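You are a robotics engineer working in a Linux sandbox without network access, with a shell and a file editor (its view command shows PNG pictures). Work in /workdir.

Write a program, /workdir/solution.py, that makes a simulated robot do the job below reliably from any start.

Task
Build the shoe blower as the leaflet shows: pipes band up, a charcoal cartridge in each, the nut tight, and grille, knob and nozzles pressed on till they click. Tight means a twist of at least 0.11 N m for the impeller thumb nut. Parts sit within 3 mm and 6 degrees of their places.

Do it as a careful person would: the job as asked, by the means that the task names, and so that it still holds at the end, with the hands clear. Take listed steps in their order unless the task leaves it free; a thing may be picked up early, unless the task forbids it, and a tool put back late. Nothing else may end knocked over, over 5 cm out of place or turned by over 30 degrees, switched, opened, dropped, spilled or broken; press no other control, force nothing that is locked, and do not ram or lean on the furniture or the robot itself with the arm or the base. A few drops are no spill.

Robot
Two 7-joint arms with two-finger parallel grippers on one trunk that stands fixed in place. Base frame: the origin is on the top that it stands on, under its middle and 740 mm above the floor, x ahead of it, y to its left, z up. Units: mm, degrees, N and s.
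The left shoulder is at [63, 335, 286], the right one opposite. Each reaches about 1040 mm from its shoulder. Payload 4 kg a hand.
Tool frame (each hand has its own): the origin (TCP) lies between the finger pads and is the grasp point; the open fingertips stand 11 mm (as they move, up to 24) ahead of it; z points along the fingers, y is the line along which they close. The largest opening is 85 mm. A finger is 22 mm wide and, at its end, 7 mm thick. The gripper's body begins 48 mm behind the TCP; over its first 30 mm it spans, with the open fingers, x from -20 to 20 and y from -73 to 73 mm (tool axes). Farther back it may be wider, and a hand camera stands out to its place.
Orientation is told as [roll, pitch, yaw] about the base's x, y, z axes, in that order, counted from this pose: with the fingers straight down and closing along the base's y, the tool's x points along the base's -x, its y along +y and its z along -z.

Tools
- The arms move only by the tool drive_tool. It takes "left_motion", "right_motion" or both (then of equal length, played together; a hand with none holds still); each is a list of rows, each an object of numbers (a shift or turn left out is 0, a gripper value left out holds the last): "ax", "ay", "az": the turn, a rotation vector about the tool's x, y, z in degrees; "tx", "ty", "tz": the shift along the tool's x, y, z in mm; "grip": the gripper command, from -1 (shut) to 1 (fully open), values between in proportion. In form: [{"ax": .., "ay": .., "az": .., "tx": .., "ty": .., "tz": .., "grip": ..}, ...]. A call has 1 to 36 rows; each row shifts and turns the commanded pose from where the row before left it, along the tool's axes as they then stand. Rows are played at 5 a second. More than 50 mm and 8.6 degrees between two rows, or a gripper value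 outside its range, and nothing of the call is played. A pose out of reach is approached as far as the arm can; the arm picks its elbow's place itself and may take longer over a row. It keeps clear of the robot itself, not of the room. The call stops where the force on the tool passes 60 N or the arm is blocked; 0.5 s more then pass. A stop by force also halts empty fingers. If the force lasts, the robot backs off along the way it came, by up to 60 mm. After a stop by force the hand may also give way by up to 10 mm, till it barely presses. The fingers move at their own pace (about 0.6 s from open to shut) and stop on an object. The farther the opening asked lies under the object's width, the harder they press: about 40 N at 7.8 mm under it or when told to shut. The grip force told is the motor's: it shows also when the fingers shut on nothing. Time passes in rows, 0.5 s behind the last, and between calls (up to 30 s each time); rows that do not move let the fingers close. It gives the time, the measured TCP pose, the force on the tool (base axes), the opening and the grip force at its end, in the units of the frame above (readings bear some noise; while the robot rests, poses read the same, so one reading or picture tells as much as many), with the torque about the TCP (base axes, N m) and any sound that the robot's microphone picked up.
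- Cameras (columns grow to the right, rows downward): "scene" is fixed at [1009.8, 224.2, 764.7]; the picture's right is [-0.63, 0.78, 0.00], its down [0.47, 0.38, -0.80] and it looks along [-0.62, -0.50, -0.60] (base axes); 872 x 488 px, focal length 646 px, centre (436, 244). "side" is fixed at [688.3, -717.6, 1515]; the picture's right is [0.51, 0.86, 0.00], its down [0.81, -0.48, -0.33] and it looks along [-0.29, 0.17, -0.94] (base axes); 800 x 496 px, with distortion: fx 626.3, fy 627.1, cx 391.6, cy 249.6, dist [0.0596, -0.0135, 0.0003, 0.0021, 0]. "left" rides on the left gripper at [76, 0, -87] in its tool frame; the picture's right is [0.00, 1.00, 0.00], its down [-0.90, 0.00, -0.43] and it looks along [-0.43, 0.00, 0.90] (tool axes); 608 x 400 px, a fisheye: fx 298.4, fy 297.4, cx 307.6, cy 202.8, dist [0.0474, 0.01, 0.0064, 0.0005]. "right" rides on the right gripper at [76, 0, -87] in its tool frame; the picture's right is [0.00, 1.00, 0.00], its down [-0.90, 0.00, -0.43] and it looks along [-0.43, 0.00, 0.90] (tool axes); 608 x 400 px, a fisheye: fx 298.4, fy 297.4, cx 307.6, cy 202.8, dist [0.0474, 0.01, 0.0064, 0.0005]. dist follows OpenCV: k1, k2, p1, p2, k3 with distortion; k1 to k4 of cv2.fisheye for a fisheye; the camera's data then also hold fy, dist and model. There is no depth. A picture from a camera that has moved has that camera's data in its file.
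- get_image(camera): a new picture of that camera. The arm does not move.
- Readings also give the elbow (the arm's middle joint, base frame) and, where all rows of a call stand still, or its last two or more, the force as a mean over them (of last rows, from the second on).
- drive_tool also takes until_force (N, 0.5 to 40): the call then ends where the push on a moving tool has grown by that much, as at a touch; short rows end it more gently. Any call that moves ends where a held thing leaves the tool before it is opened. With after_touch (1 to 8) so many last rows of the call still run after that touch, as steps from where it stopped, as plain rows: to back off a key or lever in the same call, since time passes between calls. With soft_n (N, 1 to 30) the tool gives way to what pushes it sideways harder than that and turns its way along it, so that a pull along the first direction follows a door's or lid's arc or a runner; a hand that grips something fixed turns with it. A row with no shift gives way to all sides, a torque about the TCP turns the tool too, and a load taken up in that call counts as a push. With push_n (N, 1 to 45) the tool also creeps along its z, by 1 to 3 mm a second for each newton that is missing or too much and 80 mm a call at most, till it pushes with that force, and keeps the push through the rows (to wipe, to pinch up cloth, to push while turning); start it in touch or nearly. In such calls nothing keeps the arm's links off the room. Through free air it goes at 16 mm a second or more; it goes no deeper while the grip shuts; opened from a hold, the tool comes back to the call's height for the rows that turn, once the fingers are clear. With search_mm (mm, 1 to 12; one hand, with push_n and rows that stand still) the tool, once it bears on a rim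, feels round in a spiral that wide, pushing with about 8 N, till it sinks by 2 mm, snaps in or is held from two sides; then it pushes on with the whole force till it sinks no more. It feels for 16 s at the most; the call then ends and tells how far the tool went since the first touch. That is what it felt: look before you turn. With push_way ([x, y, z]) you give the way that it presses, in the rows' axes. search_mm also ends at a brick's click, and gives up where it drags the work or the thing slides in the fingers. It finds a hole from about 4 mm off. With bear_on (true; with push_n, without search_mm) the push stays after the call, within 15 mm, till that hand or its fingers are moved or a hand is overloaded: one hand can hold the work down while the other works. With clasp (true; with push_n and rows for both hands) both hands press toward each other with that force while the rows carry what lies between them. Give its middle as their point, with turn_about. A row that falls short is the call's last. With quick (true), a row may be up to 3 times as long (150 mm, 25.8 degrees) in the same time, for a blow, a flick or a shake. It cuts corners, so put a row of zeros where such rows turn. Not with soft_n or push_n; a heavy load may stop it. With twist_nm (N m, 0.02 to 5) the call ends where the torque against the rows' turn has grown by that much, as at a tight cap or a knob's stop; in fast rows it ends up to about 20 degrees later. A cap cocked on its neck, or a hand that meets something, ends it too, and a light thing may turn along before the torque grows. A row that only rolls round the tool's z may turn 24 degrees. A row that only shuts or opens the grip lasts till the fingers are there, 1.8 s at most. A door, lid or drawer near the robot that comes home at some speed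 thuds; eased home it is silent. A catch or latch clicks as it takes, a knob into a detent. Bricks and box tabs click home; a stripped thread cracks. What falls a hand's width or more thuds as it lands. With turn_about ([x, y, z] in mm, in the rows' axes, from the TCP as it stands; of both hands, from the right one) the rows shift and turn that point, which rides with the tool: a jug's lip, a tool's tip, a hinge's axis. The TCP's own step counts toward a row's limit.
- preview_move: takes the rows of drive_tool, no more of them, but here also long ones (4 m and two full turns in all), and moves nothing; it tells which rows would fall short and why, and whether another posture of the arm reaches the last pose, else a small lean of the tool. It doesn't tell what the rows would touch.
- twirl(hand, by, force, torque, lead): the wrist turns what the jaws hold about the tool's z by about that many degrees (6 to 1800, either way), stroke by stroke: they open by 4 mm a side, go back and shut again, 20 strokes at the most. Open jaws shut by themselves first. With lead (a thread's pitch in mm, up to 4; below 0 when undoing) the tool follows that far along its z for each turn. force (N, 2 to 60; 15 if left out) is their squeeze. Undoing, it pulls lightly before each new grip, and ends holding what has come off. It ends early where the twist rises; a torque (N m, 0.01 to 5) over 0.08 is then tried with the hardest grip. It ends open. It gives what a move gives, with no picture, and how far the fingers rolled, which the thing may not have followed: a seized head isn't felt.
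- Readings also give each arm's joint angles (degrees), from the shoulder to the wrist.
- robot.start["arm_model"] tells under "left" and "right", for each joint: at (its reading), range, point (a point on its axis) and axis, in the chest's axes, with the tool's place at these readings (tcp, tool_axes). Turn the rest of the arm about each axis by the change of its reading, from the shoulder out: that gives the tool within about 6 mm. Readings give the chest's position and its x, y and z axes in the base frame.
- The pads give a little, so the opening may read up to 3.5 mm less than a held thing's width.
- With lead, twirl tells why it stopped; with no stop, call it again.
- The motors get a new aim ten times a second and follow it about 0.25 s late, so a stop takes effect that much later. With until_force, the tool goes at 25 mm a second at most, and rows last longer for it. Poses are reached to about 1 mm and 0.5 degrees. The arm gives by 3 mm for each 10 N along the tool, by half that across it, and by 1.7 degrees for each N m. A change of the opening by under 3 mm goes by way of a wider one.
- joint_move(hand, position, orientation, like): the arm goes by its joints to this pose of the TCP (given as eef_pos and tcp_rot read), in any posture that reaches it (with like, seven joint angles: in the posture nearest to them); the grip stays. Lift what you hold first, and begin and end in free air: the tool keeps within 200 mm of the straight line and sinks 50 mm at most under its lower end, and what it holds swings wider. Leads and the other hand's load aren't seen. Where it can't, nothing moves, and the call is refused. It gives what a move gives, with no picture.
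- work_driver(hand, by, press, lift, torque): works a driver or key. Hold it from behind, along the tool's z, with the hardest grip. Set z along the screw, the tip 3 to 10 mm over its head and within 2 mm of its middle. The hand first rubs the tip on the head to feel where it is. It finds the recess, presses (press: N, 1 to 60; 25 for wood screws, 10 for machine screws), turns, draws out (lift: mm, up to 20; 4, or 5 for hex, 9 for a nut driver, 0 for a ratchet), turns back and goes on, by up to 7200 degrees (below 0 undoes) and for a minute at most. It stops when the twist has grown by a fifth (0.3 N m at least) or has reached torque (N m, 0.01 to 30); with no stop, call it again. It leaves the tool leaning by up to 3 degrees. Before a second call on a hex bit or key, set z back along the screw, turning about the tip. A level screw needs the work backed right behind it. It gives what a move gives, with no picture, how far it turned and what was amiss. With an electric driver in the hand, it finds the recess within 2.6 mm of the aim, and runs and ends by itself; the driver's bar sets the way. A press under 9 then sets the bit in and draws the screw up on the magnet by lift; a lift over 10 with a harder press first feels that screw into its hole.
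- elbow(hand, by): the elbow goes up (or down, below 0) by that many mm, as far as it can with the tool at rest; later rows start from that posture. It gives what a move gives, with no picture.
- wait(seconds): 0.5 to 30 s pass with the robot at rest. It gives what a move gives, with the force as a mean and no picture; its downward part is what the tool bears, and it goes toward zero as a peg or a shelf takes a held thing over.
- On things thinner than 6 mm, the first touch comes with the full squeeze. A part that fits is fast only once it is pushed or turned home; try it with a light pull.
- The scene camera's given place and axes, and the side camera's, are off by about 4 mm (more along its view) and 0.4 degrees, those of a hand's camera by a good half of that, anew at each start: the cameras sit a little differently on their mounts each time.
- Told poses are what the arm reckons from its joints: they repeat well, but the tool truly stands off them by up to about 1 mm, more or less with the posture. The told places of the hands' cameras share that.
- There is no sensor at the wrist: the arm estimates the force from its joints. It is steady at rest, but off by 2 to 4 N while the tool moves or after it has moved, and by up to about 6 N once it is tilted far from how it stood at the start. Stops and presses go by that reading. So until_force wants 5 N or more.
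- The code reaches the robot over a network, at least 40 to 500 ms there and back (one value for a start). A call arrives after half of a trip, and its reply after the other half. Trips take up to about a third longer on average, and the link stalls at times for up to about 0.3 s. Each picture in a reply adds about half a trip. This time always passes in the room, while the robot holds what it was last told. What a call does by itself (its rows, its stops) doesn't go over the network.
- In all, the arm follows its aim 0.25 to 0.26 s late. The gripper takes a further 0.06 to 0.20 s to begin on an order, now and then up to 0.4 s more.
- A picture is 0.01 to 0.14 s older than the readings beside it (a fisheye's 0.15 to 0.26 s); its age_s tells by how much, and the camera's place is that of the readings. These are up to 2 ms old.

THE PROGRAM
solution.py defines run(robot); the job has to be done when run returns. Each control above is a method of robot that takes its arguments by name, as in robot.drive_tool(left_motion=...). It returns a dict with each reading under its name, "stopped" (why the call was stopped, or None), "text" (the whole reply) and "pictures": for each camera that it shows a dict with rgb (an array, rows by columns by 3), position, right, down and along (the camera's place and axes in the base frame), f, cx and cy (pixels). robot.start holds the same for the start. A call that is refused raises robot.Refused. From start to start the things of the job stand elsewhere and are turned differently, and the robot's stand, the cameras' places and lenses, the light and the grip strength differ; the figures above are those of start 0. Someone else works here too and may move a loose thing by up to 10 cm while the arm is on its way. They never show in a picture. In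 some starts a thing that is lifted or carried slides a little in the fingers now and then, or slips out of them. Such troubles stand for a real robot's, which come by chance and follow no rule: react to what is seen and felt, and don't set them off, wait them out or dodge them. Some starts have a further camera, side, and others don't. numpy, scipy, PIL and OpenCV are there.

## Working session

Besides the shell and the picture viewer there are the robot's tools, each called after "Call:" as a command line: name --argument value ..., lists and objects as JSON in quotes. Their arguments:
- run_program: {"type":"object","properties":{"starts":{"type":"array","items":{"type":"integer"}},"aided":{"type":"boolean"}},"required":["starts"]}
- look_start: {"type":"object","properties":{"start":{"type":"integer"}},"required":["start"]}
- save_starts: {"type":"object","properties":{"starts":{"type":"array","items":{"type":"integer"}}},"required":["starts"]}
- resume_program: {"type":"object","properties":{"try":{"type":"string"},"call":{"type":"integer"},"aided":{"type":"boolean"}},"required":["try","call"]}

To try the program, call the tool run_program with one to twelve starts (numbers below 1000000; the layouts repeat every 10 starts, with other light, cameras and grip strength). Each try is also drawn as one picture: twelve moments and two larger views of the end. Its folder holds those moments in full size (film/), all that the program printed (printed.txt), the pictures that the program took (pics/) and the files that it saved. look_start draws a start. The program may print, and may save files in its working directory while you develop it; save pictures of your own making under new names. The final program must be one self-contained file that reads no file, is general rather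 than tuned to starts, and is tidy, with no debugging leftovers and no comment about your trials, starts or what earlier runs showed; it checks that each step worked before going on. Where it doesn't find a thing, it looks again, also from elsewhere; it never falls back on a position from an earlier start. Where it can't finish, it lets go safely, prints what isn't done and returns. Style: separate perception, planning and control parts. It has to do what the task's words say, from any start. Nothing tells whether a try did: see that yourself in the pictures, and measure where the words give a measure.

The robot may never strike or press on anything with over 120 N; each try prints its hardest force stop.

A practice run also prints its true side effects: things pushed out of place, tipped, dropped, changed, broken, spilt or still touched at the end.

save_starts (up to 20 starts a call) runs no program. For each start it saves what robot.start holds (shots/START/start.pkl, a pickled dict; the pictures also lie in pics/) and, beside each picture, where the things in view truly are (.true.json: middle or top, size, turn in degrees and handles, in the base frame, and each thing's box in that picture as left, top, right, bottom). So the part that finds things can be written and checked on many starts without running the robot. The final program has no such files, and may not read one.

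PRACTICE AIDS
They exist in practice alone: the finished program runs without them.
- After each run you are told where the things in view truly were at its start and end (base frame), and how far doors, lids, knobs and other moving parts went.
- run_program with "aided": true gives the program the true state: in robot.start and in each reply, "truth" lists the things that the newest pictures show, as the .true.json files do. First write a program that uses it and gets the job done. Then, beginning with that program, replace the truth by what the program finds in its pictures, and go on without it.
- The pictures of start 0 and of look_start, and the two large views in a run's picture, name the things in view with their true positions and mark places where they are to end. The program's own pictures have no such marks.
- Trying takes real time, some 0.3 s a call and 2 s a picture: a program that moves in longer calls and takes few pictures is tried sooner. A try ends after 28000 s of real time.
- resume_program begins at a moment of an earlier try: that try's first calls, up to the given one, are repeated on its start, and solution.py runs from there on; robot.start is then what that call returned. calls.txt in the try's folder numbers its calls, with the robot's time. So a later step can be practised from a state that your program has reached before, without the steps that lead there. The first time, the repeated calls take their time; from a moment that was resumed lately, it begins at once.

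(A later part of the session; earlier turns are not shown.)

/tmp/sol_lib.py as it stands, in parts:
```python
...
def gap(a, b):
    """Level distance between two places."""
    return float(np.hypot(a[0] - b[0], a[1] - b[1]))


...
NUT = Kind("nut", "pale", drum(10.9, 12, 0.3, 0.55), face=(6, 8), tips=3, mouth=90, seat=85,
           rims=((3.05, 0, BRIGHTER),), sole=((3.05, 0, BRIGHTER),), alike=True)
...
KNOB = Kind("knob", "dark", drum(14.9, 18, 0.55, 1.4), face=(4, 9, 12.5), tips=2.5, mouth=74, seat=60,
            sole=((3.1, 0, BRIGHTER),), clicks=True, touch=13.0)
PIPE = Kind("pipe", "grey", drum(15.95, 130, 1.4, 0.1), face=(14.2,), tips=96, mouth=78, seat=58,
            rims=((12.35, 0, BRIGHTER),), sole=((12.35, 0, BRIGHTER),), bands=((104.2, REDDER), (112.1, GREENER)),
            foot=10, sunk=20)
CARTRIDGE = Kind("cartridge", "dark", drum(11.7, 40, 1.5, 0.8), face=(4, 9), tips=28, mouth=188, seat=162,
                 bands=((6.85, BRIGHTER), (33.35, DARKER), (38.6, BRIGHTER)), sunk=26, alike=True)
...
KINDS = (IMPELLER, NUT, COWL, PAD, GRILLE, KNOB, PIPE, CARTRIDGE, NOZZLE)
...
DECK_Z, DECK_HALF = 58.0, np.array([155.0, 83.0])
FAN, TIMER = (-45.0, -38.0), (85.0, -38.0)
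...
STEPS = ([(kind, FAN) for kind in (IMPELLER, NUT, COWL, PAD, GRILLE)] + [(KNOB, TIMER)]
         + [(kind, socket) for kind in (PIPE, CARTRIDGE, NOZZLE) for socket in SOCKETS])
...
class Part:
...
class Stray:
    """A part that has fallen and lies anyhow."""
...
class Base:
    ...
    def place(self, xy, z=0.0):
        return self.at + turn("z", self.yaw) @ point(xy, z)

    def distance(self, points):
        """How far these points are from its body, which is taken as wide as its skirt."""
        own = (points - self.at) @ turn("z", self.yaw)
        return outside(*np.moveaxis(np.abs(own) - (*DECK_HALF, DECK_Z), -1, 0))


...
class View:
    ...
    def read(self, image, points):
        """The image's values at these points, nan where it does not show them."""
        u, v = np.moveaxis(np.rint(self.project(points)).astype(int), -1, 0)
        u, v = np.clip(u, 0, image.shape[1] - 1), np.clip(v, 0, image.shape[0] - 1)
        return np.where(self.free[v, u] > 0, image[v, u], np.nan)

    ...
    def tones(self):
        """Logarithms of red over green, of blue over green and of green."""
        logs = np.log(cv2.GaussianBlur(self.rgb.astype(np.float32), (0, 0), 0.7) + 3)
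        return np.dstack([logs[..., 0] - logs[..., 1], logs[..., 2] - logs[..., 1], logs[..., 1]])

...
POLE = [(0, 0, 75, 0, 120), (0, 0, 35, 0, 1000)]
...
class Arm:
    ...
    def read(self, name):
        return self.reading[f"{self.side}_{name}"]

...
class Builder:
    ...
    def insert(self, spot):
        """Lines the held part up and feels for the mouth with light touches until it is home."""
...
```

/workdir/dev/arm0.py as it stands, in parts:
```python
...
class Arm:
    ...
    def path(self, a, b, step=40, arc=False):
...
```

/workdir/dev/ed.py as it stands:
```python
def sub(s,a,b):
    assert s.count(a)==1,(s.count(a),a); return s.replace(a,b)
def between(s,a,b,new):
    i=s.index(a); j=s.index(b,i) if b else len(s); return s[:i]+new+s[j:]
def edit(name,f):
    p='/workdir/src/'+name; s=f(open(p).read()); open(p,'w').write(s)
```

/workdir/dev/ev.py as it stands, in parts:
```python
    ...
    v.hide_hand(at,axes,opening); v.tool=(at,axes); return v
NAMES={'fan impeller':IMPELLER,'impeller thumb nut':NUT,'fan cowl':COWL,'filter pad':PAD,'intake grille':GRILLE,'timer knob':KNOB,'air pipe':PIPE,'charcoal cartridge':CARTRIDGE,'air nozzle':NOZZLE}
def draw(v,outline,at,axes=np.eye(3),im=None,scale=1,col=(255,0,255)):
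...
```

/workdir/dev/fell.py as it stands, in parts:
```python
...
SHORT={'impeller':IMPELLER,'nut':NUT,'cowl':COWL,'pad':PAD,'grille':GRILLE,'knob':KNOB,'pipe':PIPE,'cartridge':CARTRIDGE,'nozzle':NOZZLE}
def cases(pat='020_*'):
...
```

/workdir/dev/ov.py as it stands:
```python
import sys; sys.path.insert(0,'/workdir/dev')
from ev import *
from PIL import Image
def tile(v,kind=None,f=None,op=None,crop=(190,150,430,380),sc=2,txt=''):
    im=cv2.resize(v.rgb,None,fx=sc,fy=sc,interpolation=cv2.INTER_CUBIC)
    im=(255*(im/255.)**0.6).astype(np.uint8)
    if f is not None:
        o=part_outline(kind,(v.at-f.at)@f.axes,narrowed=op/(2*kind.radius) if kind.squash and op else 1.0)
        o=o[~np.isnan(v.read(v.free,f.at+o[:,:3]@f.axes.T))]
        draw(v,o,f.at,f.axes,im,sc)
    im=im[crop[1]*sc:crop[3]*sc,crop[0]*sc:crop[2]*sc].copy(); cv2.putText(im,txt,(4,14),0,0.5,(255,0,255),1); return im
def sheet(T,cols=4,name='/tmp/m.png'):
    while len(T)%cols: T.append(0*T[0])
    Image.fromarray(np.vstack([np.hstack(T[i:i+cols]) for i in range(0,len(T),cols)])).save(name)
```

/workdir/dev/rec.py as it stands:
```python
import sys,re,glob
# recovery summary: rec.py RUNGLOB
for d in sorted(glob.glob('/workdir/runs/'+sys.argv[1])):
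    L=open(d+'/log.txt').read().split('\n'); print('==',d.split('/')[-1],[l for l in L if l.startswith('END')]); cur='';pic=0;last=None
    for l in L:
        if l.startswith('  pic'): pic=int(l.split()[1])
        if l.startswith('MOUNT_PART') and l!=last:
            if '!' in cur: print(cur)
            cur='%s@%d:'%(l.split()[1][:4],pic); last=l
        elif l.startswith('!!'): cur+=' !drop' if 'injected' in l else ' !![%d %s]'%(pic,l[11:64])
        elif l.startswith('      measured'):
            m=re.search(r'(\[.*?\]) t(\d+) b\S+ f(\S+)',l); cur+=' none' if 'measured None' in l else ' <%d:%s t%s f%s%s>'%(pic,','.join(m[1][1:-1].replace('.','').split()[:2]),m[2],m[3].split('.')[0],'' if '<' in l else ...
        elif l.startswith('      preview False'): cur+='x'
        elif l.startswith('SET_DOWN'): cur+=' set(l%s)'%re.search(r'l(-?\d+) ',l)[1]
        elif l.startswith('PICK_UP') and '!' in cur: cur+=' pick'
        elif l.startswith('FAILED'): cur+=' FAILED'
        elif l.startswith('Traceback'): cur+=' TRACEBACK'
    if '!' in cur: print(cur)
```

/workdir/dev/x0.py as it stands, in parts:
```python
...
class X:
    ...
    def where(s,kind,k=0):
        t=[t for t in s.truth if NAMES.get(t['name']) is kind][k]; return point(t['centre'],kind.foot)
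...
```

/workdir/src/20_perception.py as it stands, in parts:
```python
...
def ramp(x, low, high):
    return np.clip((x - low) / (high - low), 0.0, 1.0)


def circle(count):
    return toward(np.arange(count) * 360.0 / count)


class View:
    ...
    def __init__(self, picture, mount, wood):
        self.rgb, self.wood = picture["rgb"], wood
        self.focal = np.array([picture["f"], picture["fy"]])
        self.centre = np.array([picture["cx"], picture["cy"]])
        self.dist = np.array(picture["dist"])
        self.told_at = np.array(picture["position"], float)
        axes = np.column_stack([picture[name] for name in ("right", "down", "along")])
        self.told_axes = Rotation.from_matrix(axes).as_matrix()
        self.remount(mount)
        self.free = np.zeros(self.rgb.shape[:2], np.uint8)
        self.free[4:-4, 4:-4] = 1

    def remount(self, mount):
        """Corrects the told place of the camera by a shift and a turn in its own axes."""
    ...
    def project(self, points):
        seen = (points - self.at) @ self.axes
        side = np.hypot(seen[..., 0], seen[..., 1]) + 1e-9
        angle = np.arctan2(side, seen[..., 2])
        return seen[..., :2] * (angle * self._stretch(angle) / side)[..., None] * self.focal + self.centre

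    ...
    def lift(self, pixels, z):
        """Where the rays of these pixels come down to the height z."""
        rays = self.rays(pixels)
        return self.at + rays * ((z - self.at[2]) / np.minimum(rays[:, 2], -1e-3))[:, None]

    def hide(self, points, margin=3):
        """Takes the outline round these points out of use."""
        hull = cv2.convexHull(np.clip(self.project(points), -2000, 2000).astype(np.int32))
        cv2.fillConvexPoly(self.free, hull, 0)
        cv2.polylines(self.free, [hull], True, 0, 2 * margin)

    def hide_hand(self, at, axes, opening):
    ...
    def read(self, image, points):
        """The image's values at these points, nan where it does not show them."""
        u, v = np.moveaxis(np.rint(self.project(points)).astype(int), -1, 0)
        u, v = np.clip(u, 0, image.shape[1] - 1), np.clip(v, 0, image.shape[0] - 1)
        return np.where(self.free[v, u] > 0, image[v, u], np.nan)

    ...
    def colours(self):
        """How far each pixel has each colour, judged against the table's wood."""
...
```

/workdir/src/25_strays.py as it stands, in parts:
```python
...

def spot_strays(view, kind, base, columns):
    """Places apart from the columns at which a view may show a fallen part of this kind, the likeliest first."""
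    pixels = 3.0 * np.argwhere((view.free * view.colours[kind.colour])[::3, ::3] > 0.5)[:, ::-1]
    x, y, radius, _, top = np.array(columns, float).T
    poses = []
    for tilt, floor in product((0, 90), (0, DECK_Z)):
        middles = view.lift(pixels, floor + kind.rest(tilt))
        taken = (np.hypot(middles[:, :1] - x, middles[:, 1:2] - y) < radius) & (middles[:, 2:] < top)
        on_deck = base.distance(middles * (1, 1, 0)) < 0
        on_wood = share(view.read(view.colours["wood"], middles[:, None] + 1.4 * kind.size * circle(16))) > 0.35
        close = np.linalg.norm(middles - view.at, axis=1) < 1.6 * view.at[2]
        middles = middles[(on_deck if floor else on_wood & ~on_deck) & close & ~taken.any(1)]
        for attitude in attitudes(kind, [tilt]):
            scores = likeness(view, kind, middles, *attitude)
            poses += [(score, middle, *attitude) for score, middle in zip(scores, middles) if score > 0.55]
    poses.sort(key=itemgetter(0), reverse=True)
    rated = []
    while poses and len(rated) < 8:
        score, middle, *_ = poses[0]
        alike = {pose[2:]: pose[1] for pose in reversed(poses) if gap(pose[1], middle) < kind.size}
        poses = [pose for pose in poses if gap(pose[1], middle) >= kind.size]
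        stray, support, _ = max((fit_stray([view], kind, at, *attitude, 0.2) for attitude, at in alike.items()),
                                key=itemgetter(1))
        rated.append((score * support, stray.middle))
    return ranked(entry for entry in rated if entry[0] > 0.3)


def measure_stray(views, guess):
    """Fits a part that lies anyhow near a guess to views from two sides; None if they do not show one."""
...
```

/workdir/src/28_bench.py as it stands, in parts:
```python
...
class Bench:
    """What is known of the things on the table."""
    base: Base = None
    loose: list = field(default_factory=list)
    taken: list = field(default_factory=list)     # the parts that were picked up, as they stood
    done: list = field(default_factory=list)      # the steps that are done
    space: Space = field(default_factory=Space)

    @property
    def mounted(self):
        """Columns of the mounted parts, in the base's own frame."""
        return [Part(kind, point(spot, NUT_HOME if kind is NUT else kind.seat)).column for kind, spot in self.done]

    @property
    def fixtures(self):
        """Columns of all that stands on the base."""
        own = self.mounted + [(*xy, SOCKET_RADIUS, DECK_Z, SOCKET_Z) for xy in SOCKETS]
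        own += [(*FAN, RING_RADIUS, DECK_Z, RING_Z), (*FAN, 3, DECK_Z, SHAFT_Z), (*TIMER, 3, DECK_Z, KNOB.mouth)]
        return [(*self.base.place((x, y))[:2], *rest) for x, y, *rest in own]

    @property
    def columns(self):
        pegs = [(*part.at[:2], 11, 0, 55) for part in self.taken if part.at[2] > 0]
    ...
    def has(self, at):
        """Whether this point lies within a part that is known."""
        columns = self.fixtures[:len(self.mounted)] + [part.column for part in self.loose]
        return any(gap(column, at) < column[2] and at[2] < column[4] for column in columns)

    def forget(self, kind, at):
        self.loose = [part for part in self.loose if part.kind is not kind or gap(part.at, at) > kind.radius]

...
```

View /workdir/runs/024_start108/film.png

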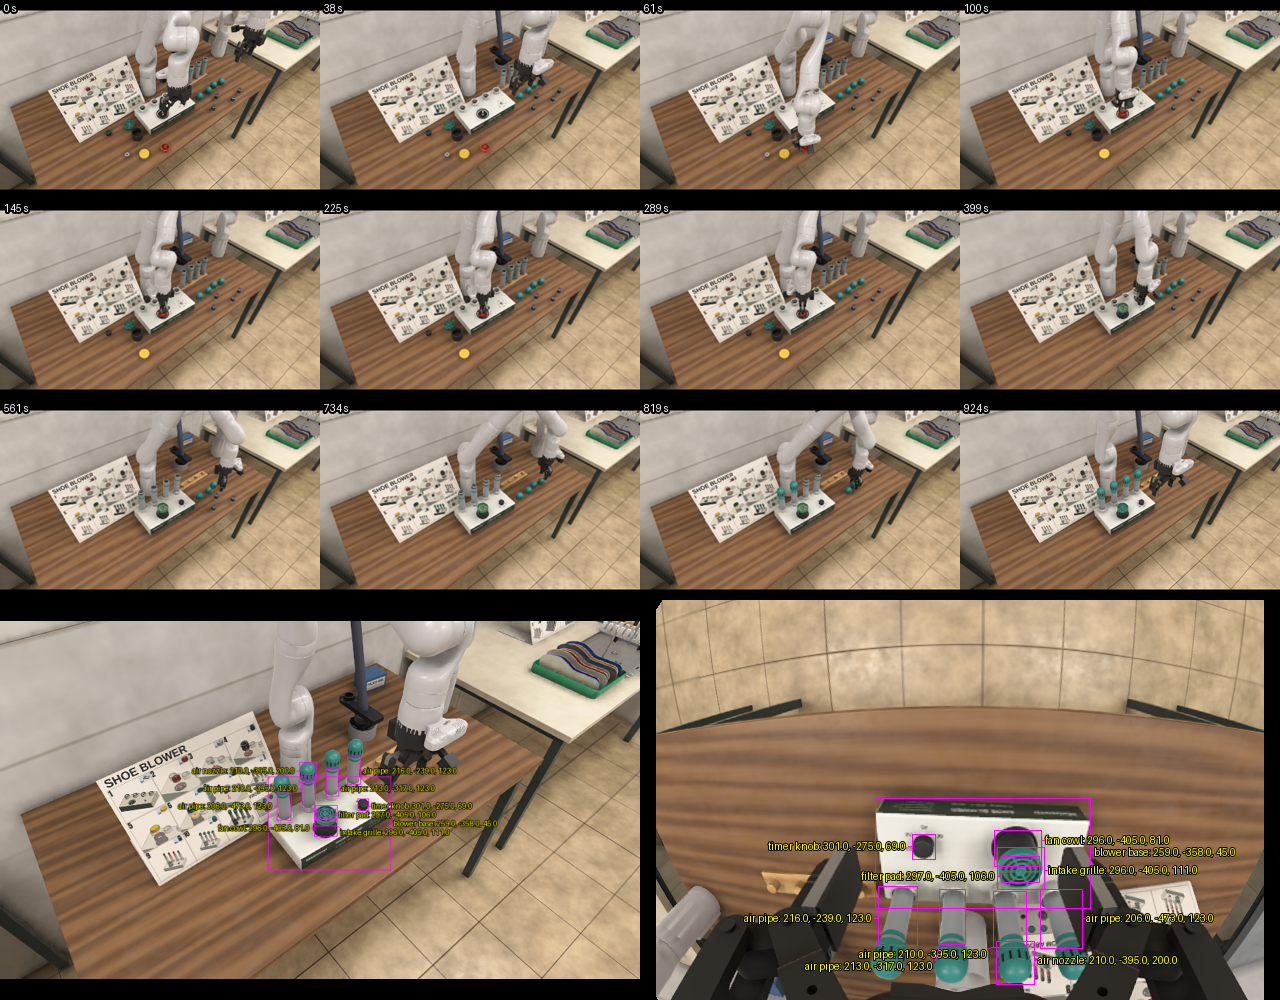

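```bash
cd /workdir; python dev/rec.py '024_start10[0389]' | cut -c1-300; cat dev/seg.sh; dev/seg.sh 024_start108 112 126 170; echo; dev/seg.sh 024_start109 41 47 170
```

```text
== 024_start100 ['END real 1747 cpu 49 pics 184']
cart@116: !![118 Trouble the cartridge is not where it was seen] pick
== 024_start103 ['END real 1733 cpu 54 pics 192']
filt@40: !![44 Dropped it slipped out of the fingers] <46:384,-587 t0 f-0 ?> pick
cart@118: !![121 Dropped it slipped out of the fingers] <123:356,-59 t0 f-0 ?> pick
== 024_start108 ['END real 1962 cpu 56 pics 218']
cart@110: !![114 Dropped it slipped out of the fingers] none <119:378,-103 t90 f0 ?> set(l-62) <121:362,-659 t0 f0 ?> pick
== 024_start109 ['END real 1810 cpu 62 pics 191']
filt@39: !![42 Dropped it slipped out of the fingers] <44:277,-668 t0 f0 ?> pick
knob@62: !![65 Dropped it slipped out of the fingers] none <70:155,-676 t180 f0 ?> set(l-62) set(l-62) <72:390,-629 t0 f0 ?> pick
#!/bin/bash
# seg.sh RUN from_pic to_pic [width]
awk -v a=$2 -v b=$3 '/^  pic /{n=$2} n>=a && n<=b' /workdir/runs/$1/log.txt | sed 's/stopped in row/row/; s/until_force=/uf/; s/^ *//' | cut -c1-${4:-170}
pic 112 call 320
part cartridge [366.58 -41.75   0.04] s0.90 v1.00 off [-0.1  -0.04  0.04] 
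SEIZE cartridge pose[367. -42.  52.]h43l0
t566 6rows uf9.0 -> [366.8 -41.3  52.3] h43 l0.1 F[0.5, -1.1, 4.5] Tz-0.04 op37.2/0.0  
t567 1rows -> [366.8 -41.3  52.3] h43 l0.1 F[0.0, -1.0, 4.4] Tz0.0 op23.1/35.6  
clasped op23.1/35.4
pic 113 call 324
grip [366.51 -41.84   0.05] off [-0.11 -0.01  0.05] 74
t570 7rows -> [366.6 -40.8 107.1] h43 l0.1 F[1.3, -1.0, 1.8] Tz-0.09 op23.1/35.5  
pic 114 call 326
held [366.46 -41.52  54.66] tilt 0.0  
INSERT (-39.0, 47.8)
HOVER (-39.0, 47.8)
!! TROUBLE Dropped it slipped out of the fingers
t574 22rows -> [ 349.6 -263.1  286.5] h13 l-0.3 F[-1.7, -2.3, 2.9] Tz0.06 op0.0/25.6 row 14 : the held thing left the tool thud
NOTE_LOSS
BACK_OUT
t575 1rows -> [ 350.  -262.3  286.4] h13 l-0.3 F[-0.9, -1.1, 2.3] Tz-0.01 op9.9/0.1 [ 12   0   0 110   0  69   0]  
t576 4rows -> [ 349.9 -262.6  316.2] h13 l-0.3 F[0.3, 0.2, 2.2] Tz-0.06 op9.9/0.0 [ 12  -1   0 105   0  74   0]  
MOUNT_PART cartridge (-39.0, 47.8)
FETCH cartridge (-39.0, 47.8)
RETRIEVE
FIND_LOST
GUESSES
t578 9rows -> [ 350.1 -263.5  280.1] h-42 l0.1 F[2.2, -1.7, 2.1] Tz0.11 op85.2/0.1 [ 12   0   0 111   0  68 -54]  
pic 115 call 331
t582 16rows -> [ 349.9 -263.   280.9] h68 l0.1 F[0.8, -0.4, 1.9] Tz0.02 op85.2/0.1 [ 10   0  -2 111   0  68  54]  
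pic 116 call 333
measured None | guess [ 350. -263.  286.] 
t586 9rows -> [ 349.9 -263.1  280.3] h13 l0.1 F[-0.1, 0.2, 2.1] Tz0.01 op85.2/0.0 [ 10   0  -1 110   0  68   0]  
pic 117 call 335
spotted [ 377. -103.   12.] [443.  33.  12.] [  15. -230.   12.]
t589 8rows -> [ 377.4 -103.5  251.3] h-20 l0.1 F[0.8, -1.2, 2.8] Tz0.05 op85.2/0.1 [ 28  15  -8 100   2  65 -57]  
pic 118 call 337
t593 18rows -> [ 377.3 -103.8  251.6] h91 l-0.2 F[0.7, -1.3, 4.1] Tz0.05 op85.2/0.1 [ 15  16 -25 100   7  65  47]  
pic 119 call 339
measured stray cartridge[ 378. -103.   12.] t90 b91 f0.0 | guess [ 377. -103.   12.] 
note noz(302,-119)2.0 noz(300,-41)2.0 noz(288,23)2.0 car(443,21)2.0 car(418,-125)2.0 kno(373,-101)0.2 | lacks ['kno-1', 'car1']
note noz(300,-42)2.0 noz(301,-120)2.0 noz(287,22)2.0 car(417,-125)2.0 car(443,20)2.0 kno(375,-109)0.4 car(377,-94)-0.4 | lacks ['kno-1', 'car1']
STAND_UP stray cartridge[ 378. -103.   12.] t90 b91 f0.0
FIRST_IN_REACH [26] 
preview True pose[378. -94.  29.]h92l28 roll 55
t600 12rows -> [377.3 -94.5  79.1] h91 l28.0 F[-0.4, -0.2, 2.9] Tz-0.05 op37.2/0.0 [ 38  45 -18  95  31  68  17]  
FIRST_IN_REACH [27] 
preview True pose[ 371. -646.   29.]h-128l-62 roll -82
SEIZE cartridge pose[378. -94.  29.]h92l28
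t603 12rows uf9.0 -> [377.6 -94.1  28.9] h91 l28.0 F[0.4, 0.1, 2.0] Tz-0.04 op37.2/0.1 [ 39  50 -17  96  33  63  14]  
t604 1rows -> [378.6 -93.3  29.3] h91 l27.9 F[0.9, 0.1, 2.5] Tz-0.05 op23.7/35.6 [ 39  50 -17  96  33  63  14]  
clasped op23.7/36.0
SET_DOWN cartridge pose[ 371. -646.   29.]h-128l-62 280.0
t613 36rows -> [ 396.9 -613.2  280.8] h-113 l-17.1 F[1.5, 1.2, 3.4] Tz0.0 op23.7/35.7 [ -4  19  32  93   7  66 -80]  
t615 4rows -> [ 370.8 -645.5  280.5] h-128 l-34.1 F[0.7, -1.2, 0.3] Tz-0.18 op23.7/36.4 [   3   26   40   92   18   69 -100]  
t617 3rows -> [ 370.6 -645.7  281. ] h-128 l-55.2 F[3.7, -1.3, 0.6] Tz-0.64 op23.7/36.1 [   8   35   34   94   35   75 -119]  
t619 3rows -> [ 370.4 -645.8  212.7] h-128 l-62.2 F[1.9, -2.0, 0.1] Tz-0.53 op23.7/35.8 [   4   44   26   97   41   72 -133]  
t622 3rows -> [ 371.3 -645.9  111.4] h-128 l-62.2 F[2.6, -1.1, 0.0] Tz-0.45 op23.7/35.5 [   0   55   18   98   44   66 -145]  
t623 3rows -> [ 370.2 -646.    44.7] h-128 l-62.1 F[1.6, 0.0, 0.8] Tz-0.3 op23.7/36.3 [   0   63   18   96   43   61 -149]  
t625 10rows uf9.0 -> [ 371.1 -646.3   30.7] h-128 l-62.4 F[3.5, 1.7, 6.3] Tz-0.44 op23.7/35.6 [   0   65   18   95   43   61 -151]  
t627 1rows -> [ 371.2 -646.2   30.7] h-128 l-62.5 F[3.2, 0.2, 0.2] Tz-0.41 op37.2/0.0 [   0   65   18   95   43   61 -151]  
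t628 2rows -> [ 371.3 -646.4   33.8] h-128 l-62.0 F[4.2, -0.1, -0.3] Tz-0.62 op37.2/0.0 [   0   64   18   96   43   61 -150]  
t630 4rows -> [ 371.3 -647.    94. ] h-128 l-61.9 F[2.2, -0.2, -0.3] Tz-0.46 op37.2/0.1 [   0   57   19   98   43   65 -146]  
FIND_LOST
GUESSES
t631 3rows -> [ 372.3 -646.6  186.7] h-128 l-61.9 F[2.7, -1.8, 1.4] Tz-0.62 op85.2/0.1 [   0   46   19   97   44   73 -138]  
t632 3rows -> [ 372.4 -646.8  280. ] h-128 l-61.8 F[2.1, 0.6, -1.3] Tz-0.29 op85.2/0.0 [   1   37   21   93   44   82 -128]  
t633 3rows -> [ 372.9 -646.8  279.9] h-128 l-41.1 F[-0.7, 0.5, 2.2] Tz-0.05 op85.2/0.0 [  -8   27   17   91   33   76 -115]  
t636 10rows -> [ 361.4 -659.8  251.8] h-103 l-0.1 F[1.2, 1.6, 1.3] Tz0.06 op85.2/0.0 [-43  21   5  90  -2  68 -53]  
pic 120 call 363
t640 18rows -> [ 359.6 -659.3  252.6] h7 l0.5 F[0.7, -0.5, 1.9] Tz0.05 op85.2/0.1 [-58  22 -15  89   6  69  48]  
pic 121 call 365
measured stray cartridge[ 362. -659.   20.] t0 b0 f0.0 | guess [ 360. -660.   20.] 
note car(362,-660)0.6 | lacks []
note car(361,-659)1.2 kno(438,-1066)0.0 | lacks ['kno-1']
PICK_UP cartridge@[ 362. -659.] (-39.0, 47.8)
plan cartridge@[ 362. -659.] pose[ 362. -659.   52.]h-48l0 roll 0
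t647 16rows -> [ 362.8 -659.8   75.1] h-47 l-0.0 F[1.5, -0.1, 1.0] Tz0.05 op37.2/0.1 [-50  36  -3 104   2  39  -2]  
pic 122 call 367
part cartridge [ 361.37 -659.44    0.03] s0.91 v1.00 off [-0.63  0.05  0.03] 
t648 2rows -> [ 361.8 -659.2   75.3] h-47 l-0.1 F[1.2, 0.0, 1.8] Tz-0.04 op37.2/0.1 [-50  35  -3 104   2  39  -2]  
SEIZE cartridge pose[ 361. -659.   52.]h-48l0
t650 6rows uf9.0 -> [ 361.5 -659.8   51.8] h-47 l-0.1 F[0.3, -0.9, 3.4] Tz0.08 op37.2/0.1 [-50  38  -3 105   2  36  -2]  
t651 1rows -> [ 361.6 -659.8   52.2] h-47 l-0.1 F[0.3, -0.6, 5.0] Tz0.03 op23.7/35.9 [-50  38  -3 105   2  36  -2]  
clasped op23.7/35.5
pic 123 call 372
grip [ 361.88 -658.71   -0.  ] off [-0.19  0.87 -0.  ] 79
t654 7rows -> [ 361.6 -660.   107.4] h-47 l-0.1 F[2.2, 0.3, 1.1] Tz-0.04 op23.7/35.8 [-50  32  -3 102   2  44  -1]  
pic 124 call 374
held [ 361.73 -659.1    55.18] tilt -0.0  
INSERT (-39.0, 47.8)
HOVER (-39.0, 47.8)
t658 17rows -> [ 198. -387.  294.] h-23 l-0.0 F[0.8, -0.7, 1.5] Tz-0.06 op23.7/35.8 [-41 -22 -10 124  -4  77   9]  
pic 125 call 376
held [ 197.93 -386.82  241.95] tilt 0.0  
base [ 260.57 -357.23   -0.13] s0.99 v0.85 yaw 87.66 off [-0.13 -0.8 ]
part pipe [ 211.03 -394.12   58.02] s0.83 v1.00 off [-0.19  0.12  0.02] 
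LINE_UP (-39.0, 47.8) [ 211.03 -394.12  188.  ]
t660 5rows -> [ 210.5 -395.2  247.2] h-23 l-0.0 F[0.5, -0.2, 2.2] Tz-0.09 op23.7/35.6 [-41 -17 -11 131  -3  65   8]  
pic 126 call 378
held [ 210.37 -394.78  195.19] tilt 0.1  
base [ 260.05 -356.99    0.1 ] s1.00 v0.87 yaw 87.65 off [-0.51  0.24]
part pipe [ 210.44 -393.78   58.02] s0.80 v0.63 off [-0.59  0.35  0.02] 
t661 2rows -> [ 211.  -394.3  247.2] h-23 l-0.0 F[0.3, -0.4, 1.9] Tz0.0 op23.7/35.4 [-41 -17 -12 131  -3  65   7]  

pic 41 call 147
part filter pad [ 278.02 -667.37    0.14] s0.98 v1.00 off [0.07 0.05 0.14] 
t346 2rows -> [ 278.1 -667.2   49.5] h-57 l-0.1 F[-0.5, -0.3, -0.4] Tz-0.22 op63.1/0.1  
SEIZE filter pad pose[ 278. -667.   29.]h-57l0
t348 6rows uf9.0 -> [ 277.7 -667.5   29.6] h-57 l-0.1 F[-1.4, -1.3, 0.5] Tz-0.21 op63.1/0.0  
t349 1rows -> [ 277.4 -667.7   29. ] h-57 l-0.1 F[-1.6, -0.9, 1.5] Tz-0.19 op34.3/8.1  
clasped op34.3/8.2
pic 42 call 152
grip [ 276.87 -667.92    0.01] off [-0.16 -1.26  0.01] 57
!! TROUBLE Dropped it slipped out of the fingers
t352 7rows -> [ 277.8 -667.8   29.7] h-57 l-0.1 F[-0.4, -0.4, 0.2] Tz-0.29 op38.9/10.0 row 1 : the held thing left the tool 
NOTE_LOSS
BACK_OUT
t353 1rows -> [ 277.6 -667.6   29.4] h-57 l-0.0 F[-0.1, -0.1, 0.5] Tz-0.24 op49.7/0.2 [-43  38  19 115 -24  29  23]  
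t354 4rows -> [ 278.1 -667.5   59.7] h-57 l-0.1 F[0.1, -1.3, -2.1] Tz-0.2 op49.7/0.0 [-41  34  22 114 -22  34  21]  
MOUNT_PART filter pad (-45.0, -38.0)
FETCH filter pad (-45.0, -38.0)
RETRIEVE
FIND_LOST
GUESSES
t358 14rows -> [ 277.8 -667.8  189.7] h-112 l-0.0 F[0.1, -0.7, -2.8] Tz-0.16 op85.2/0.0 [-26  23  42 106 -18  57 -35]  
pic 43 call 158
t364 18rows -> [ 277.9 -667.4  189.7] h-2 l0.1 F[-0.1, -0.6, -1.0] Tz-0.19 op85.2/0.0 [-51  20   8 105  -3  54  58]  
pic 44 call 160
measured stray filter pad[ 277. -668.    7.] t0 b0 f0.0 | guess [ 278. -668.   30.] 
note gri(253,-577)2.0 kno(209,-646)2.0 fil(277,-668)1.0 | lacks []
note gri(253,-577)2.0 kno(209,-646)1.5 fil(277,-668)1.9 car(220,-648)-1.5 | lacks []
PICK_UP filter pad@[ 277. -668.] (-45.0, -38.0)
plan filter pad@[ 277. -668.] pose[ 277. -668.   29.]h-57l0 roll 0
t371 15rows -> [ 276.5 -668.3   50.1] h-57 l-0.0 F[0.2, -1.6, -2.0] Tz-0.14 op63.1/0.1 [-47  35  14 114 -16  31  16]  
pic 45 call 162
part filter pad [ 277.06 -667.5     0.18] s0.92 v1.00 off [-0.06  0.11  0.18] 
t373 2rows -> [ 277.2 -667.2   50.2] h-57 l-0.0 F[-0.7, -1.8, -1.3] Tz-0.11 op63.1/0.0 [-47  35  14 114 -16  31  16]  
SEIZE filter pad pose[ 277. -668.   29.]h-57l0
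t375 6rows uf9.0 -> [ 276.6 -667.3   28.1] h-57 l-0.0 F[0.6, -2.4, -1.3] Tz-0.19 op63.1/0.0 [-48  38  13 115 -17  28  17]  
t376 1rows -> [ 276.7 -667.5   28.5] h-57 l-0.0 F[0.2, -2.0, -0.5] Tz-0.19 op34.3/6.8 [-48  38  13 115 -17  28  17]  
clasped op35.5/6.5
pic 46 call 168
grip [ 276.6  -667.64   -0.06] off [-0.14 -0.46 -0.06] 53
t382 7rows -> [ 277.  -667.8   83.9] h-57 l0.2 F[-1.5, -1.5, 0.3] Tz-0.13 op35.5/6.1 [-45  31  16 113 -14  37  14]  
pic 47 call 170
held [ 276.62 -667.7    54.71] tilt 0.3  
INSERT (-45.0, -38.0)
HOVER (-45.0, -38.0)
t386 16rows -> [ 297.1 -397.7  186.6] h-16 l-0.3 F[-0.7, -0.1, -1.0] Tz-0.06 op35.5/5.9 [-14   1   2 130   0  47   0]  
```

```bash
cd /workdir; cat dev/t_stray.py; export OMP_NUM_THREADS=1 OPENBLAS_NUM_THREADS=1; cat > /tmp/a.py <<'E'
import sys; sys.path.insert(0,'/workdir/dev')
from fell import *
for c in cases():
    if not c['near']: continue
    v=pk(c['run'],c['near'][0])
    d=v.base.distance(c['c']*(1,1,0))
    if d<0: print(c['run'],c['kind'].name,c['c'],c['tilt'],c['far'],c['near'],c['own'])
print(len(cases()))
E
python /tmp/a.py
```

```text
import sys; sys.path.insert(0,'/workdir/dev')
from fell import *
from multiprocessing import Pool
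def known(v,c):
    cols=Bench(v.base).fixtures[:]+[(0,0,75,0,1000)]
    for t in v.d['truth']:
        k=NAMES.get(t['name'])
        if k and np.linalg.norm(np.array(t['centre'])-c)>12: cols.append((*t['centre'][:2],k.radius if t['tilt']<20 else max(k.radius,k.height/2),0,t['foot_top_z'][1]))
    return cols
def one(c):
    k=c['kind']; out=f"{c['run'][-2:]}:{c['far']:3d} {k.name[:5]:5s} t{c['tilt']:<3} z{c['c'][2]:<3.0f}"; T=[]
    if 'far' in sys.argv:
        v=pk(c['run'],c['far']); t0=time.time(); S=spot_strays(v,k,v.base,known(v,c['c']))
        out+=f" {time.time()-t0:.0f}s vis{int(np.nan_to_num(v.read(v.free,c['c'])))} "+' '.join(f"{'*' if gap(m,c['c'])<20 else ''}{s:.2f}"+(f"/{np.linalg.norm(m-c['c']):.0f}" if gap(m,c['c'])<20 else '') for s,m in S[:7])
    elif len(c['near'])==2:
        V=[pk(c['run'],n) for n in c['near']]; t0=time.time()
        R=measure_stray(V,k,c['c']+(6,-5,4))
        out+=f' {time.time()-t0:4.1f}s n{len(R):<3}'
        if R:
            e,sup,sc,st=R[0]; alt=[r for r in R if r[3].axis@st.axis<.8]
            tt=[t for t in V[0].d['truth'] if NAMES.get(t['name']) is k and gap(t['centre'],c['c'])<15]; tc=np.array(tt[0]['centre']) if tt else c['c']
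            out+=f" e{e:4.0f} s{sup:.2f} l{sc:.2f} tilt {st.tilt:3.0f} floor {st.floor:5.1f} err {(st.middle-tc).round(0)}"+(f" | alt e{alt[0][0]:.0f} t{alt[0][3].tilt:.0f}" if alt else '')
            if abs(st.tilt-c['tilt'])>8 and not(k in(NUT,PAD,CARTRIDGE) and abs(180-st.tilt-c['tilt'])<8): out+='  <<<<'
            if '<<' in out or sup<.6:
                for v in V:
                    w=View.__new__(View); w.__dict__.update(v.__dict__); ax=turn('z',bearing(st.axis))@turn('y',st.tilt); o=part_outline(k,(v.at-st.foot)@ax)
                    u=v.project(tc); r=max(k.radius*1.9,k.height*.75)*300/np.linalg.norm(tc-v.at); im=crop(v,tc,max(k.radius*1.9,k.height*.75),300,out[:22]); r=int(r)
                    for p in (v.project(st.foot+o[:,:3]@ax.T)-u)*150/r+150: cv2.circle(im,tuple(map(int,p)),1,(255,0,255),-1)
                    T.append(im)
    return out,T
if __name__=='__main__':
    cv2.setNumThreads(1)
    C=[c for c in cases() if c['own'] and (not set(sys.argv)&set(SHORT) or c['kind'].name.split()[-1] in sys.argv)]
    C.sort(key=lambda c:KINDS.index(c['kind']))
    with Pool(2) as p: R=p.map(one,C,1)
    print('\n'.join(o for o,T in R if T or 'far' in sys.argv or 'all' in sys.argv)); T=sum((T for o,T in R),[])
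    if T: sheet(T,6)
020_start20 grille [ 253. -434.   69.] 8 44 [45, 46] True
020_start21 cowl [ 324. -473.   87.] 90 30 [31, 32] True
020_start21 knob [ 348. -284.   67.] 180 47 [48, 49] True
020_start21 cartridge [ 310. -416.   78.] 0 83 [84, 85] True
020_start21 cartridge [ 368. -312.   70.] 90 90 [91, 92] True
020_start22 impeller [ 309. -380.   71.] 169 14 [15, 16] True
020_start22 knob [ 317. -277.   67.] 180 66 [67, 68] True
020_start23 grille [ 314. -463.   65.] 0 42 [43, 44] True
020_start23 knob [ 276. -238.   67.] 180 49 [50, 51] True
020_start23 pipe [ 237. -359.  145.] 0 64 [65, 66] True
020_start23 cartridge [ 292. -391.   70.] 90 86 [87, 88] True
020_start23 cartridge [ 363. -183.   78.] 0 93 [94, 95] True
020_start23 cartridge [ 283. -393.   70.] 90 100 [101, 102] False
020_start27 impeller [ 561. -198.   67.] 0 16 [17, 18] True
020_start27 filter pad [ 520. -231.   69.] 171 38 [39, 40] True
020_start27 grille [ 443. -195.   78.] 152 45 [46, 47] True
020_start27 knob [ 415. -118.   67.] 0 52 [53, 54] True
020_start27 cartridge [ 472. -231.   78.] 0 93 [94, 95] True
020_start27 cartridge [ 328. -122.   78.] 0 114 [115, 116] True
020_start27 knob [ 422. -160.   67.] 0 121 [124, 125] False
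020_start34 knob [ 291. -346.   70.] 14 49 [50, 51] True
72
```

```bash
cd /workdir; export OMP_NUM_THREADS=1 OPENBLAS_NUM_THREADS=1; cat > /tmp/a.py <<'E'
import sys; sys.path.insert(0,'/workdir/dev')
from fell import *
T=[]
for run,n in (('022_start20',32),('022_start20',33),('022_start23',133),('022_start23',135),('024_start100',160),('024_start102',30),('024_start103',110),('024_start109',20),('018_start19',20)):
    v=pk(run,n); T.append(cv2.resize(v.rgb,None,fx=.85,fy=.85))
    g=np.array([v.base.place((x,y),DECK_Z) for x in range(-150,151,6) for y in range(-78,79,6)])
    L=v.read(v.tones[...,2],g); print(run,n,'deck light pct',np.nanpercentile(L-v.wood[2],[10,25,50,75,90]), np.exp(np.nanpercentile(L,75)).round())
sheet(T,3)
E
python /tmp/a.py
```

```text
022_start20 32 deck light pct [-0.2   0.43  0.74  0.81  0.84] 249.0
022_start20 33 deck light pct [-0.14  0.51  0.77  0.83  0.84] 253.0
022_start23 133 deck light pct [-0.28  0.19  0.57  0.76  0.8 ] 221.0
022_start23 135 deck light pct [-0.09  0.32  0.65  0.8   0.82] 232.0
024_start100 160 deck light pct [0.15 0.42 0.74 0.88 0.89] 254.0
024_start102 30 deck light pct [0.77 0.83 0.86 0.89 0.91] 176.0
024_start103 110 deck light pct [nan nan nan nan nan] nan
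024_start109 20 deck light pct [nan nan nan nan nan] nan
018_start19 20 deck light pct [nan nan nan nan nan] nan
numpy/lib/_nanfunctions_impl.py:1406: RuntimeWarning: All-NaN slice encountered
  return _nanquantile_unchecked(
```

View /tmp/m.png

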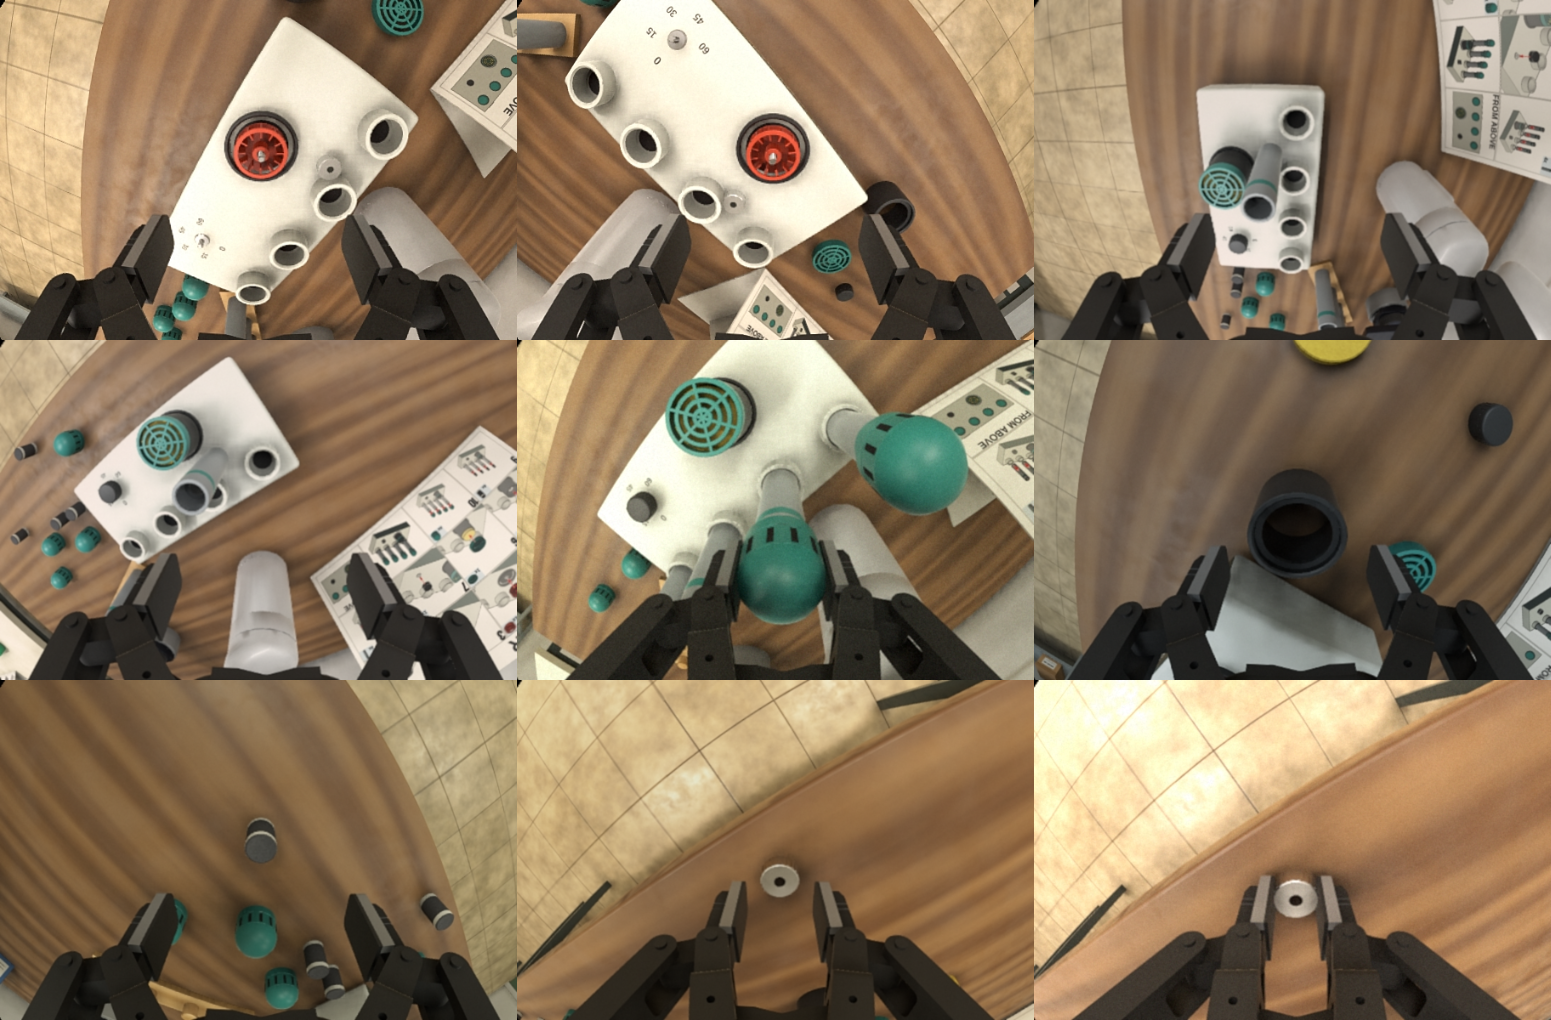

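```bash
cd /workdir; export OMP_NUM_THREADS=1 OPENBLAS_NUM_THREADS=1; cat > /tmp/e.py <<'E'
import sys; sys.path.insert(0,'/workdir/dev')
from ed import *
def f(s):
    s=sub(s,"""        self.free[4:-4, 4:-4] = 1
""","""        self.free[4:-4, 4:-4] = 1
        self.cover = np.full(self.free.shape, -np.inf, np.float32)     # how high a point has to be to show
""")
    s=sub(s,'''    def hide(self, points, margin=3):
        """Takes the outline round these points out of use."""
        hull = cv2.convexHull(np.clip(self.project(points), -2000, 2000).astype(np.int32))
        cv2.fillConvexPoly(self.free, hull, 0)
        cv2.polylines(self.free, [hull], True, 0, 2 * margin)
''','''    def _paint(self, image, points, value, margin):
        hull = cv2.convexHull(np.clip(self.project(points), -2000, 2000).astype(np.int32))
        cv2.fillConvexPoly(image, hull, value)
        cv2.polylines(image, [hull], True, value, 2 * margin)

    def hide(self, points):
        """Takes the outline round these points out of use."""
        self._paint(self.free, points, 0, 3)

    def hide_behind(self, columns):
        """Takes what lies in these upright cylinders, or behind them, out of use."""
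        discs = [(z, x, y, radius) for x, y, radius, bottom, top in columns for z in np.linspace(bottom, top, 20)]
        for z, x, y, radius in sorted(discs):
            self._paint(self.cover, (x, y, z) + radius * circle(16), z, 1)
''')
    s=sub(s,"np.where(self.free[v, u] > 0, image[v, u], np.nan)","np.where((self.free[v, u] > 0) & (points[..., 2] > self.cover[v, u]), image[v, u], np.nan)")
    return s
edit('20_perception.py',f)
def f(s):
    s=sub(s,'''def spot_strays(''','''def blank_deck(view, base):
    """Takes the deck's white out of the grey colours of a view, so that a grey part stands out on it."""
    light = view.tones[..., 2]
    pixels = np.argwhere(view.free)
    deck = tuple(pixels[base.distance(view.lift(pixels[:, ::-1], DECK_Z - 1)) < 3].T)
    if len(deck[0]):
        for colour in ("grey", "pale"):
            view.colours[colour][deck] *= ramp(np.percentile(light[deck], 80) - light[deck], 0.15, 0.3)


def spot_strays(''')
    return s
edit('25_strays.py',f)
def f(s):
    s=sub(s,"(*TIMER, 3, DECK_Z, KNOB.mouth)","(*TIMER, 9, DECK_Z, KNOB.mouth)")
    s=sub(s,'''    @property
    def tallest(self):''','''    @property
    def waiting(self):
        """Columns of the loose parts of which a step is still to come."""
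        return [part.column for part in self.loose if part.kind in dict(STEPS[len(self.done):])]

    @property
    def tallest(self):''')
    s=sub(s,"self.fixtures[:len(self.mounted)] + [part.column for part in self.loose]","self.fixtures[:len(self.mounted)] + self.waiting")
    s=sub(s,'''    def forget(''','''    def sift(self, view):
        """The view without the things that are known, for the search of a fallen part."""
        view.hide_behind(self.fixtures + self.waiting)
        blank_deck(view, self.base)
        return view

    def forget(''')
    return s
edit('28_bench.py',f)
E
python /tmp/e.py; dev/build.sh dev/spy.py
cat > dev/t_stray.py <<'E'
import sys; sys.path.insert(0,'/workdir/dev')
from fell import *
from multiprocessing import Pool
def bench_of(v,c):
    b=Bench(v.base); b.done=STEPS[:len(v.d['mounted'])]
    M=[Part(NAMES['air pipe'],np.zeros(3))]
    cols=[(*v.base.place((x,y))[:2],*r) for x,y,*r in v.d['mounted']]+Bench(v.base).fixtures; W=[]
    for t in v.d['truth']:
        k=NAMES.get(t['name'])
        if k and np.linalg.norm(np.array(t['centre'])-c)>12 and t['tilt']<20 and t['foot_top_z'][0]<15: W.append((*t['centre'][:2],k.radius,*t['foot_top_z']))
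    return cols,W
def prep(v,c):
    cols,W=bench_of(v,c)
    if 'old' not in sys.argv: v.hide_behind(cols+W); blank_deck(v,v.base)
    return cols+W+POLE
def one(c):
    k=c['kind']; out=f"{c['run'][1:3]}/{c['run'][-2:]}:{c['far']:3d} {k.name[:5]:5s} t{c['tilt']:<3} z{c['c'][2]:<3.0f}"; bad=False
    v=pk(c['run'],c['far']); t0=time.time(); vis=int(np.nan_to_num(v.read(v.free,c['c']))); S=spot_strays(v,k,v.base,prep(v,c['c']))
    rank=[i for i,m in enumerate(S) if gap(m,c['c'])<20][:1]
    out+=f" {time.time()-t0:.0f}s vis{vis} rank{rank}/{len(S)}"; bad|=vis and rank not in([0],[1])
    if len(c['near'])==2:
        V=[pk(c['run'],n) for n in c['near']]; t0=time.time()
        for v in V: prep(v,c['c'])
        st=measure_stray(V,Stray(k,c['c']+(6,-5,4)))
        out+=f' | {time.time()-t0:4.1f}s'
        if st:
            tt=[t for t in V[0].d['truth'] if NAMES.get(t['name']) is k and gap(t['centre'],c['c'])<15]; tc=np.array(tt[0]['centre']) if tt else c['c']
            out+=f" tilt {st.tilt:3.0f} floor {st.floor:5.1f} err {(st.middle-tc).round(0)}"
            if abs(st.tilt-c['tilt'])>8 and not(k.alike and abs(180-st.tilt-c['tilt'])<8) or np.linalg.norm(st.middle-tc)>5: out+='  <<<<'; bad=True
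        else: out+=' None'; bad=True
    return out,bad
EXTRA=[dict(run='022_start20',kind=NUT,c=None,tilt=0,far=34,near=[32,33]),dict(run='022_start23',kind=PIPE,c=None,tilt=0,far=135,near=[133,134]),
       dict(run='022_start20',kind=CARTRIDGE,c=None,tilt=90,far=177,near=[178,179])]
def extras():
    for e in EXTRA:
        v=pk(e['run'],e['near'][0]); 
        T=[t for t in v.d['truth'] if NAMES.get(t['name']) is e['kind'] and v.base.distance(np.array(t['centre'])*(1,1,0))<0 and t['foot_top_z'][0]<70]
        if T: yield dict(e,c=np.array(T[0]['centre']),tilt=T[0]['tilt'])
if __name__=='__main__':
    cv2.setNumThreads(1)
    C=[c for c in cases() if c['own']]+list(extras())
    C=[c for c in C if not set(sys.argv)&set(SHORT) or c['kind'].name.split()[-1] in sys.argv]
    C.sort(key=lambda c:KINDS.index(c['kind']))
    with Pool(2) as p: R=p.map(one,C,1)
    print('\n'.join(o for o,b in R if b or 'all' in sys.argv)); print(len(R),'cases',sum(bool(b) for o,b in R),'bad')
E
time python dev/t_stray.py old 2>&1 | tail -30; time python dev/t_stray.py 2>&1 | tail -30
```

```text
22/20: 34 nut   t180 z64  3s vis1 rank[]/0 |  1.3s None
20/23: 35 filte t0   z53  0s vis1 rank[]/0 |  2.4s tilt   0 floor  46.1 err [-1.  0.  0.]
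20/27: 38 filte t171 z69  0s vis1 rank[0]/1 |  3.3s tilt   0 floor  58.0 err [-0. -1. -4.]  <<<<
20/27: 45 grill t152 z78  2s vis1 rank[]/3 |  3.8s tilt 152 floor  57.7 err [ 1. -0. -1.]
20/23: 64 pipe  t0   z145 14s vis1 rank[]/2 |  6.7s tilt   0 floor  79.5 err [-1.  0. -0.]
22/23:135 pipe  t0   z123 12s vis1 rank[]/1 |  6.3s None
20/27:114 cartr t0   z78  2s vis1 rank[]/5 |  3.9s tilt   0 floor  58.0 err [-0.  1.  0.]
20/34: 87 cartr t90  z12  1s vis1 rank[0]/2 |  2.7s tilt  90 floor  -0.0 err [ 2. -5. -0.]  <<<<
22/20:177 cartr t90  z70  1s vis1 rank[0]/1 |  2.7s None
20/20:117 nozzl t0   z22  1s vis1 rank[2]/4 |  3.9s tilt   0 floor   0.0 err [-0.  1.  1.]
20/27:140 nozzl t180 z22  2s vis1 rank[4]/6 |  3.5s tilt 180 floor  -0.1 err [0. 1. 1.]
64 cases 11 bad
22/20: 34 nut   t180 z64  1s vis1 rank[]/2 |  3.0s tilt   0 floor  58.0 err [-0.  0. -0.]
20/23: 35 filte t0   z53  0s vis1 rank[]/0 |  2.6s tilt   0 floor  46.1 err [-1.  0.  0.]
20/27: 38 filte t171 z69  0s vis1 rank[0]/1 |  3.1s tilt   0 floor  58.0 err [-0. -1. -4.]  <<<<
20/27: 45 grill t152 z78  2s vis1 rank[]/3 |  3.3s tilt 152 floor  57.7 err [ 1. -0. -1.]
20/23: 64 pipe  t0   z145 6s vis1 rank[]/1 |  4.7s tilt   0 floor  79.5 err [-1.  0. -0.]
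22/23:135 pipe  t0   z123 7s vis1 rank[]/0 |  8.1s None
20/27:114 cartr t0   z78  2s vis1 rank[]/4 |  3.1s tilt  19 floor  57.8 err [4. 1. 2.]  <<<<
20/34: 87 cartr t90  z12  1s vis1 rank[0]/2 |  2.6s tilt  90 floor  -0.0 err [ 2. -5. -0.]  <<<<
22/20:177 cartr t90  z70  1s vis1 rank[0]/1 |  2.7s None
20/27:140 nozzl t180 z22  2s vis1 rank[4]/5 |  3.9s tilt 180 floor  -0.1 err [0. 1. 1.]
64 cases 10 bad
real	3m14.520s
user	6m8.133s
sys	0m12.120s

real	2m39.853s
user	5m7.173s
sys	0m4.869s
```

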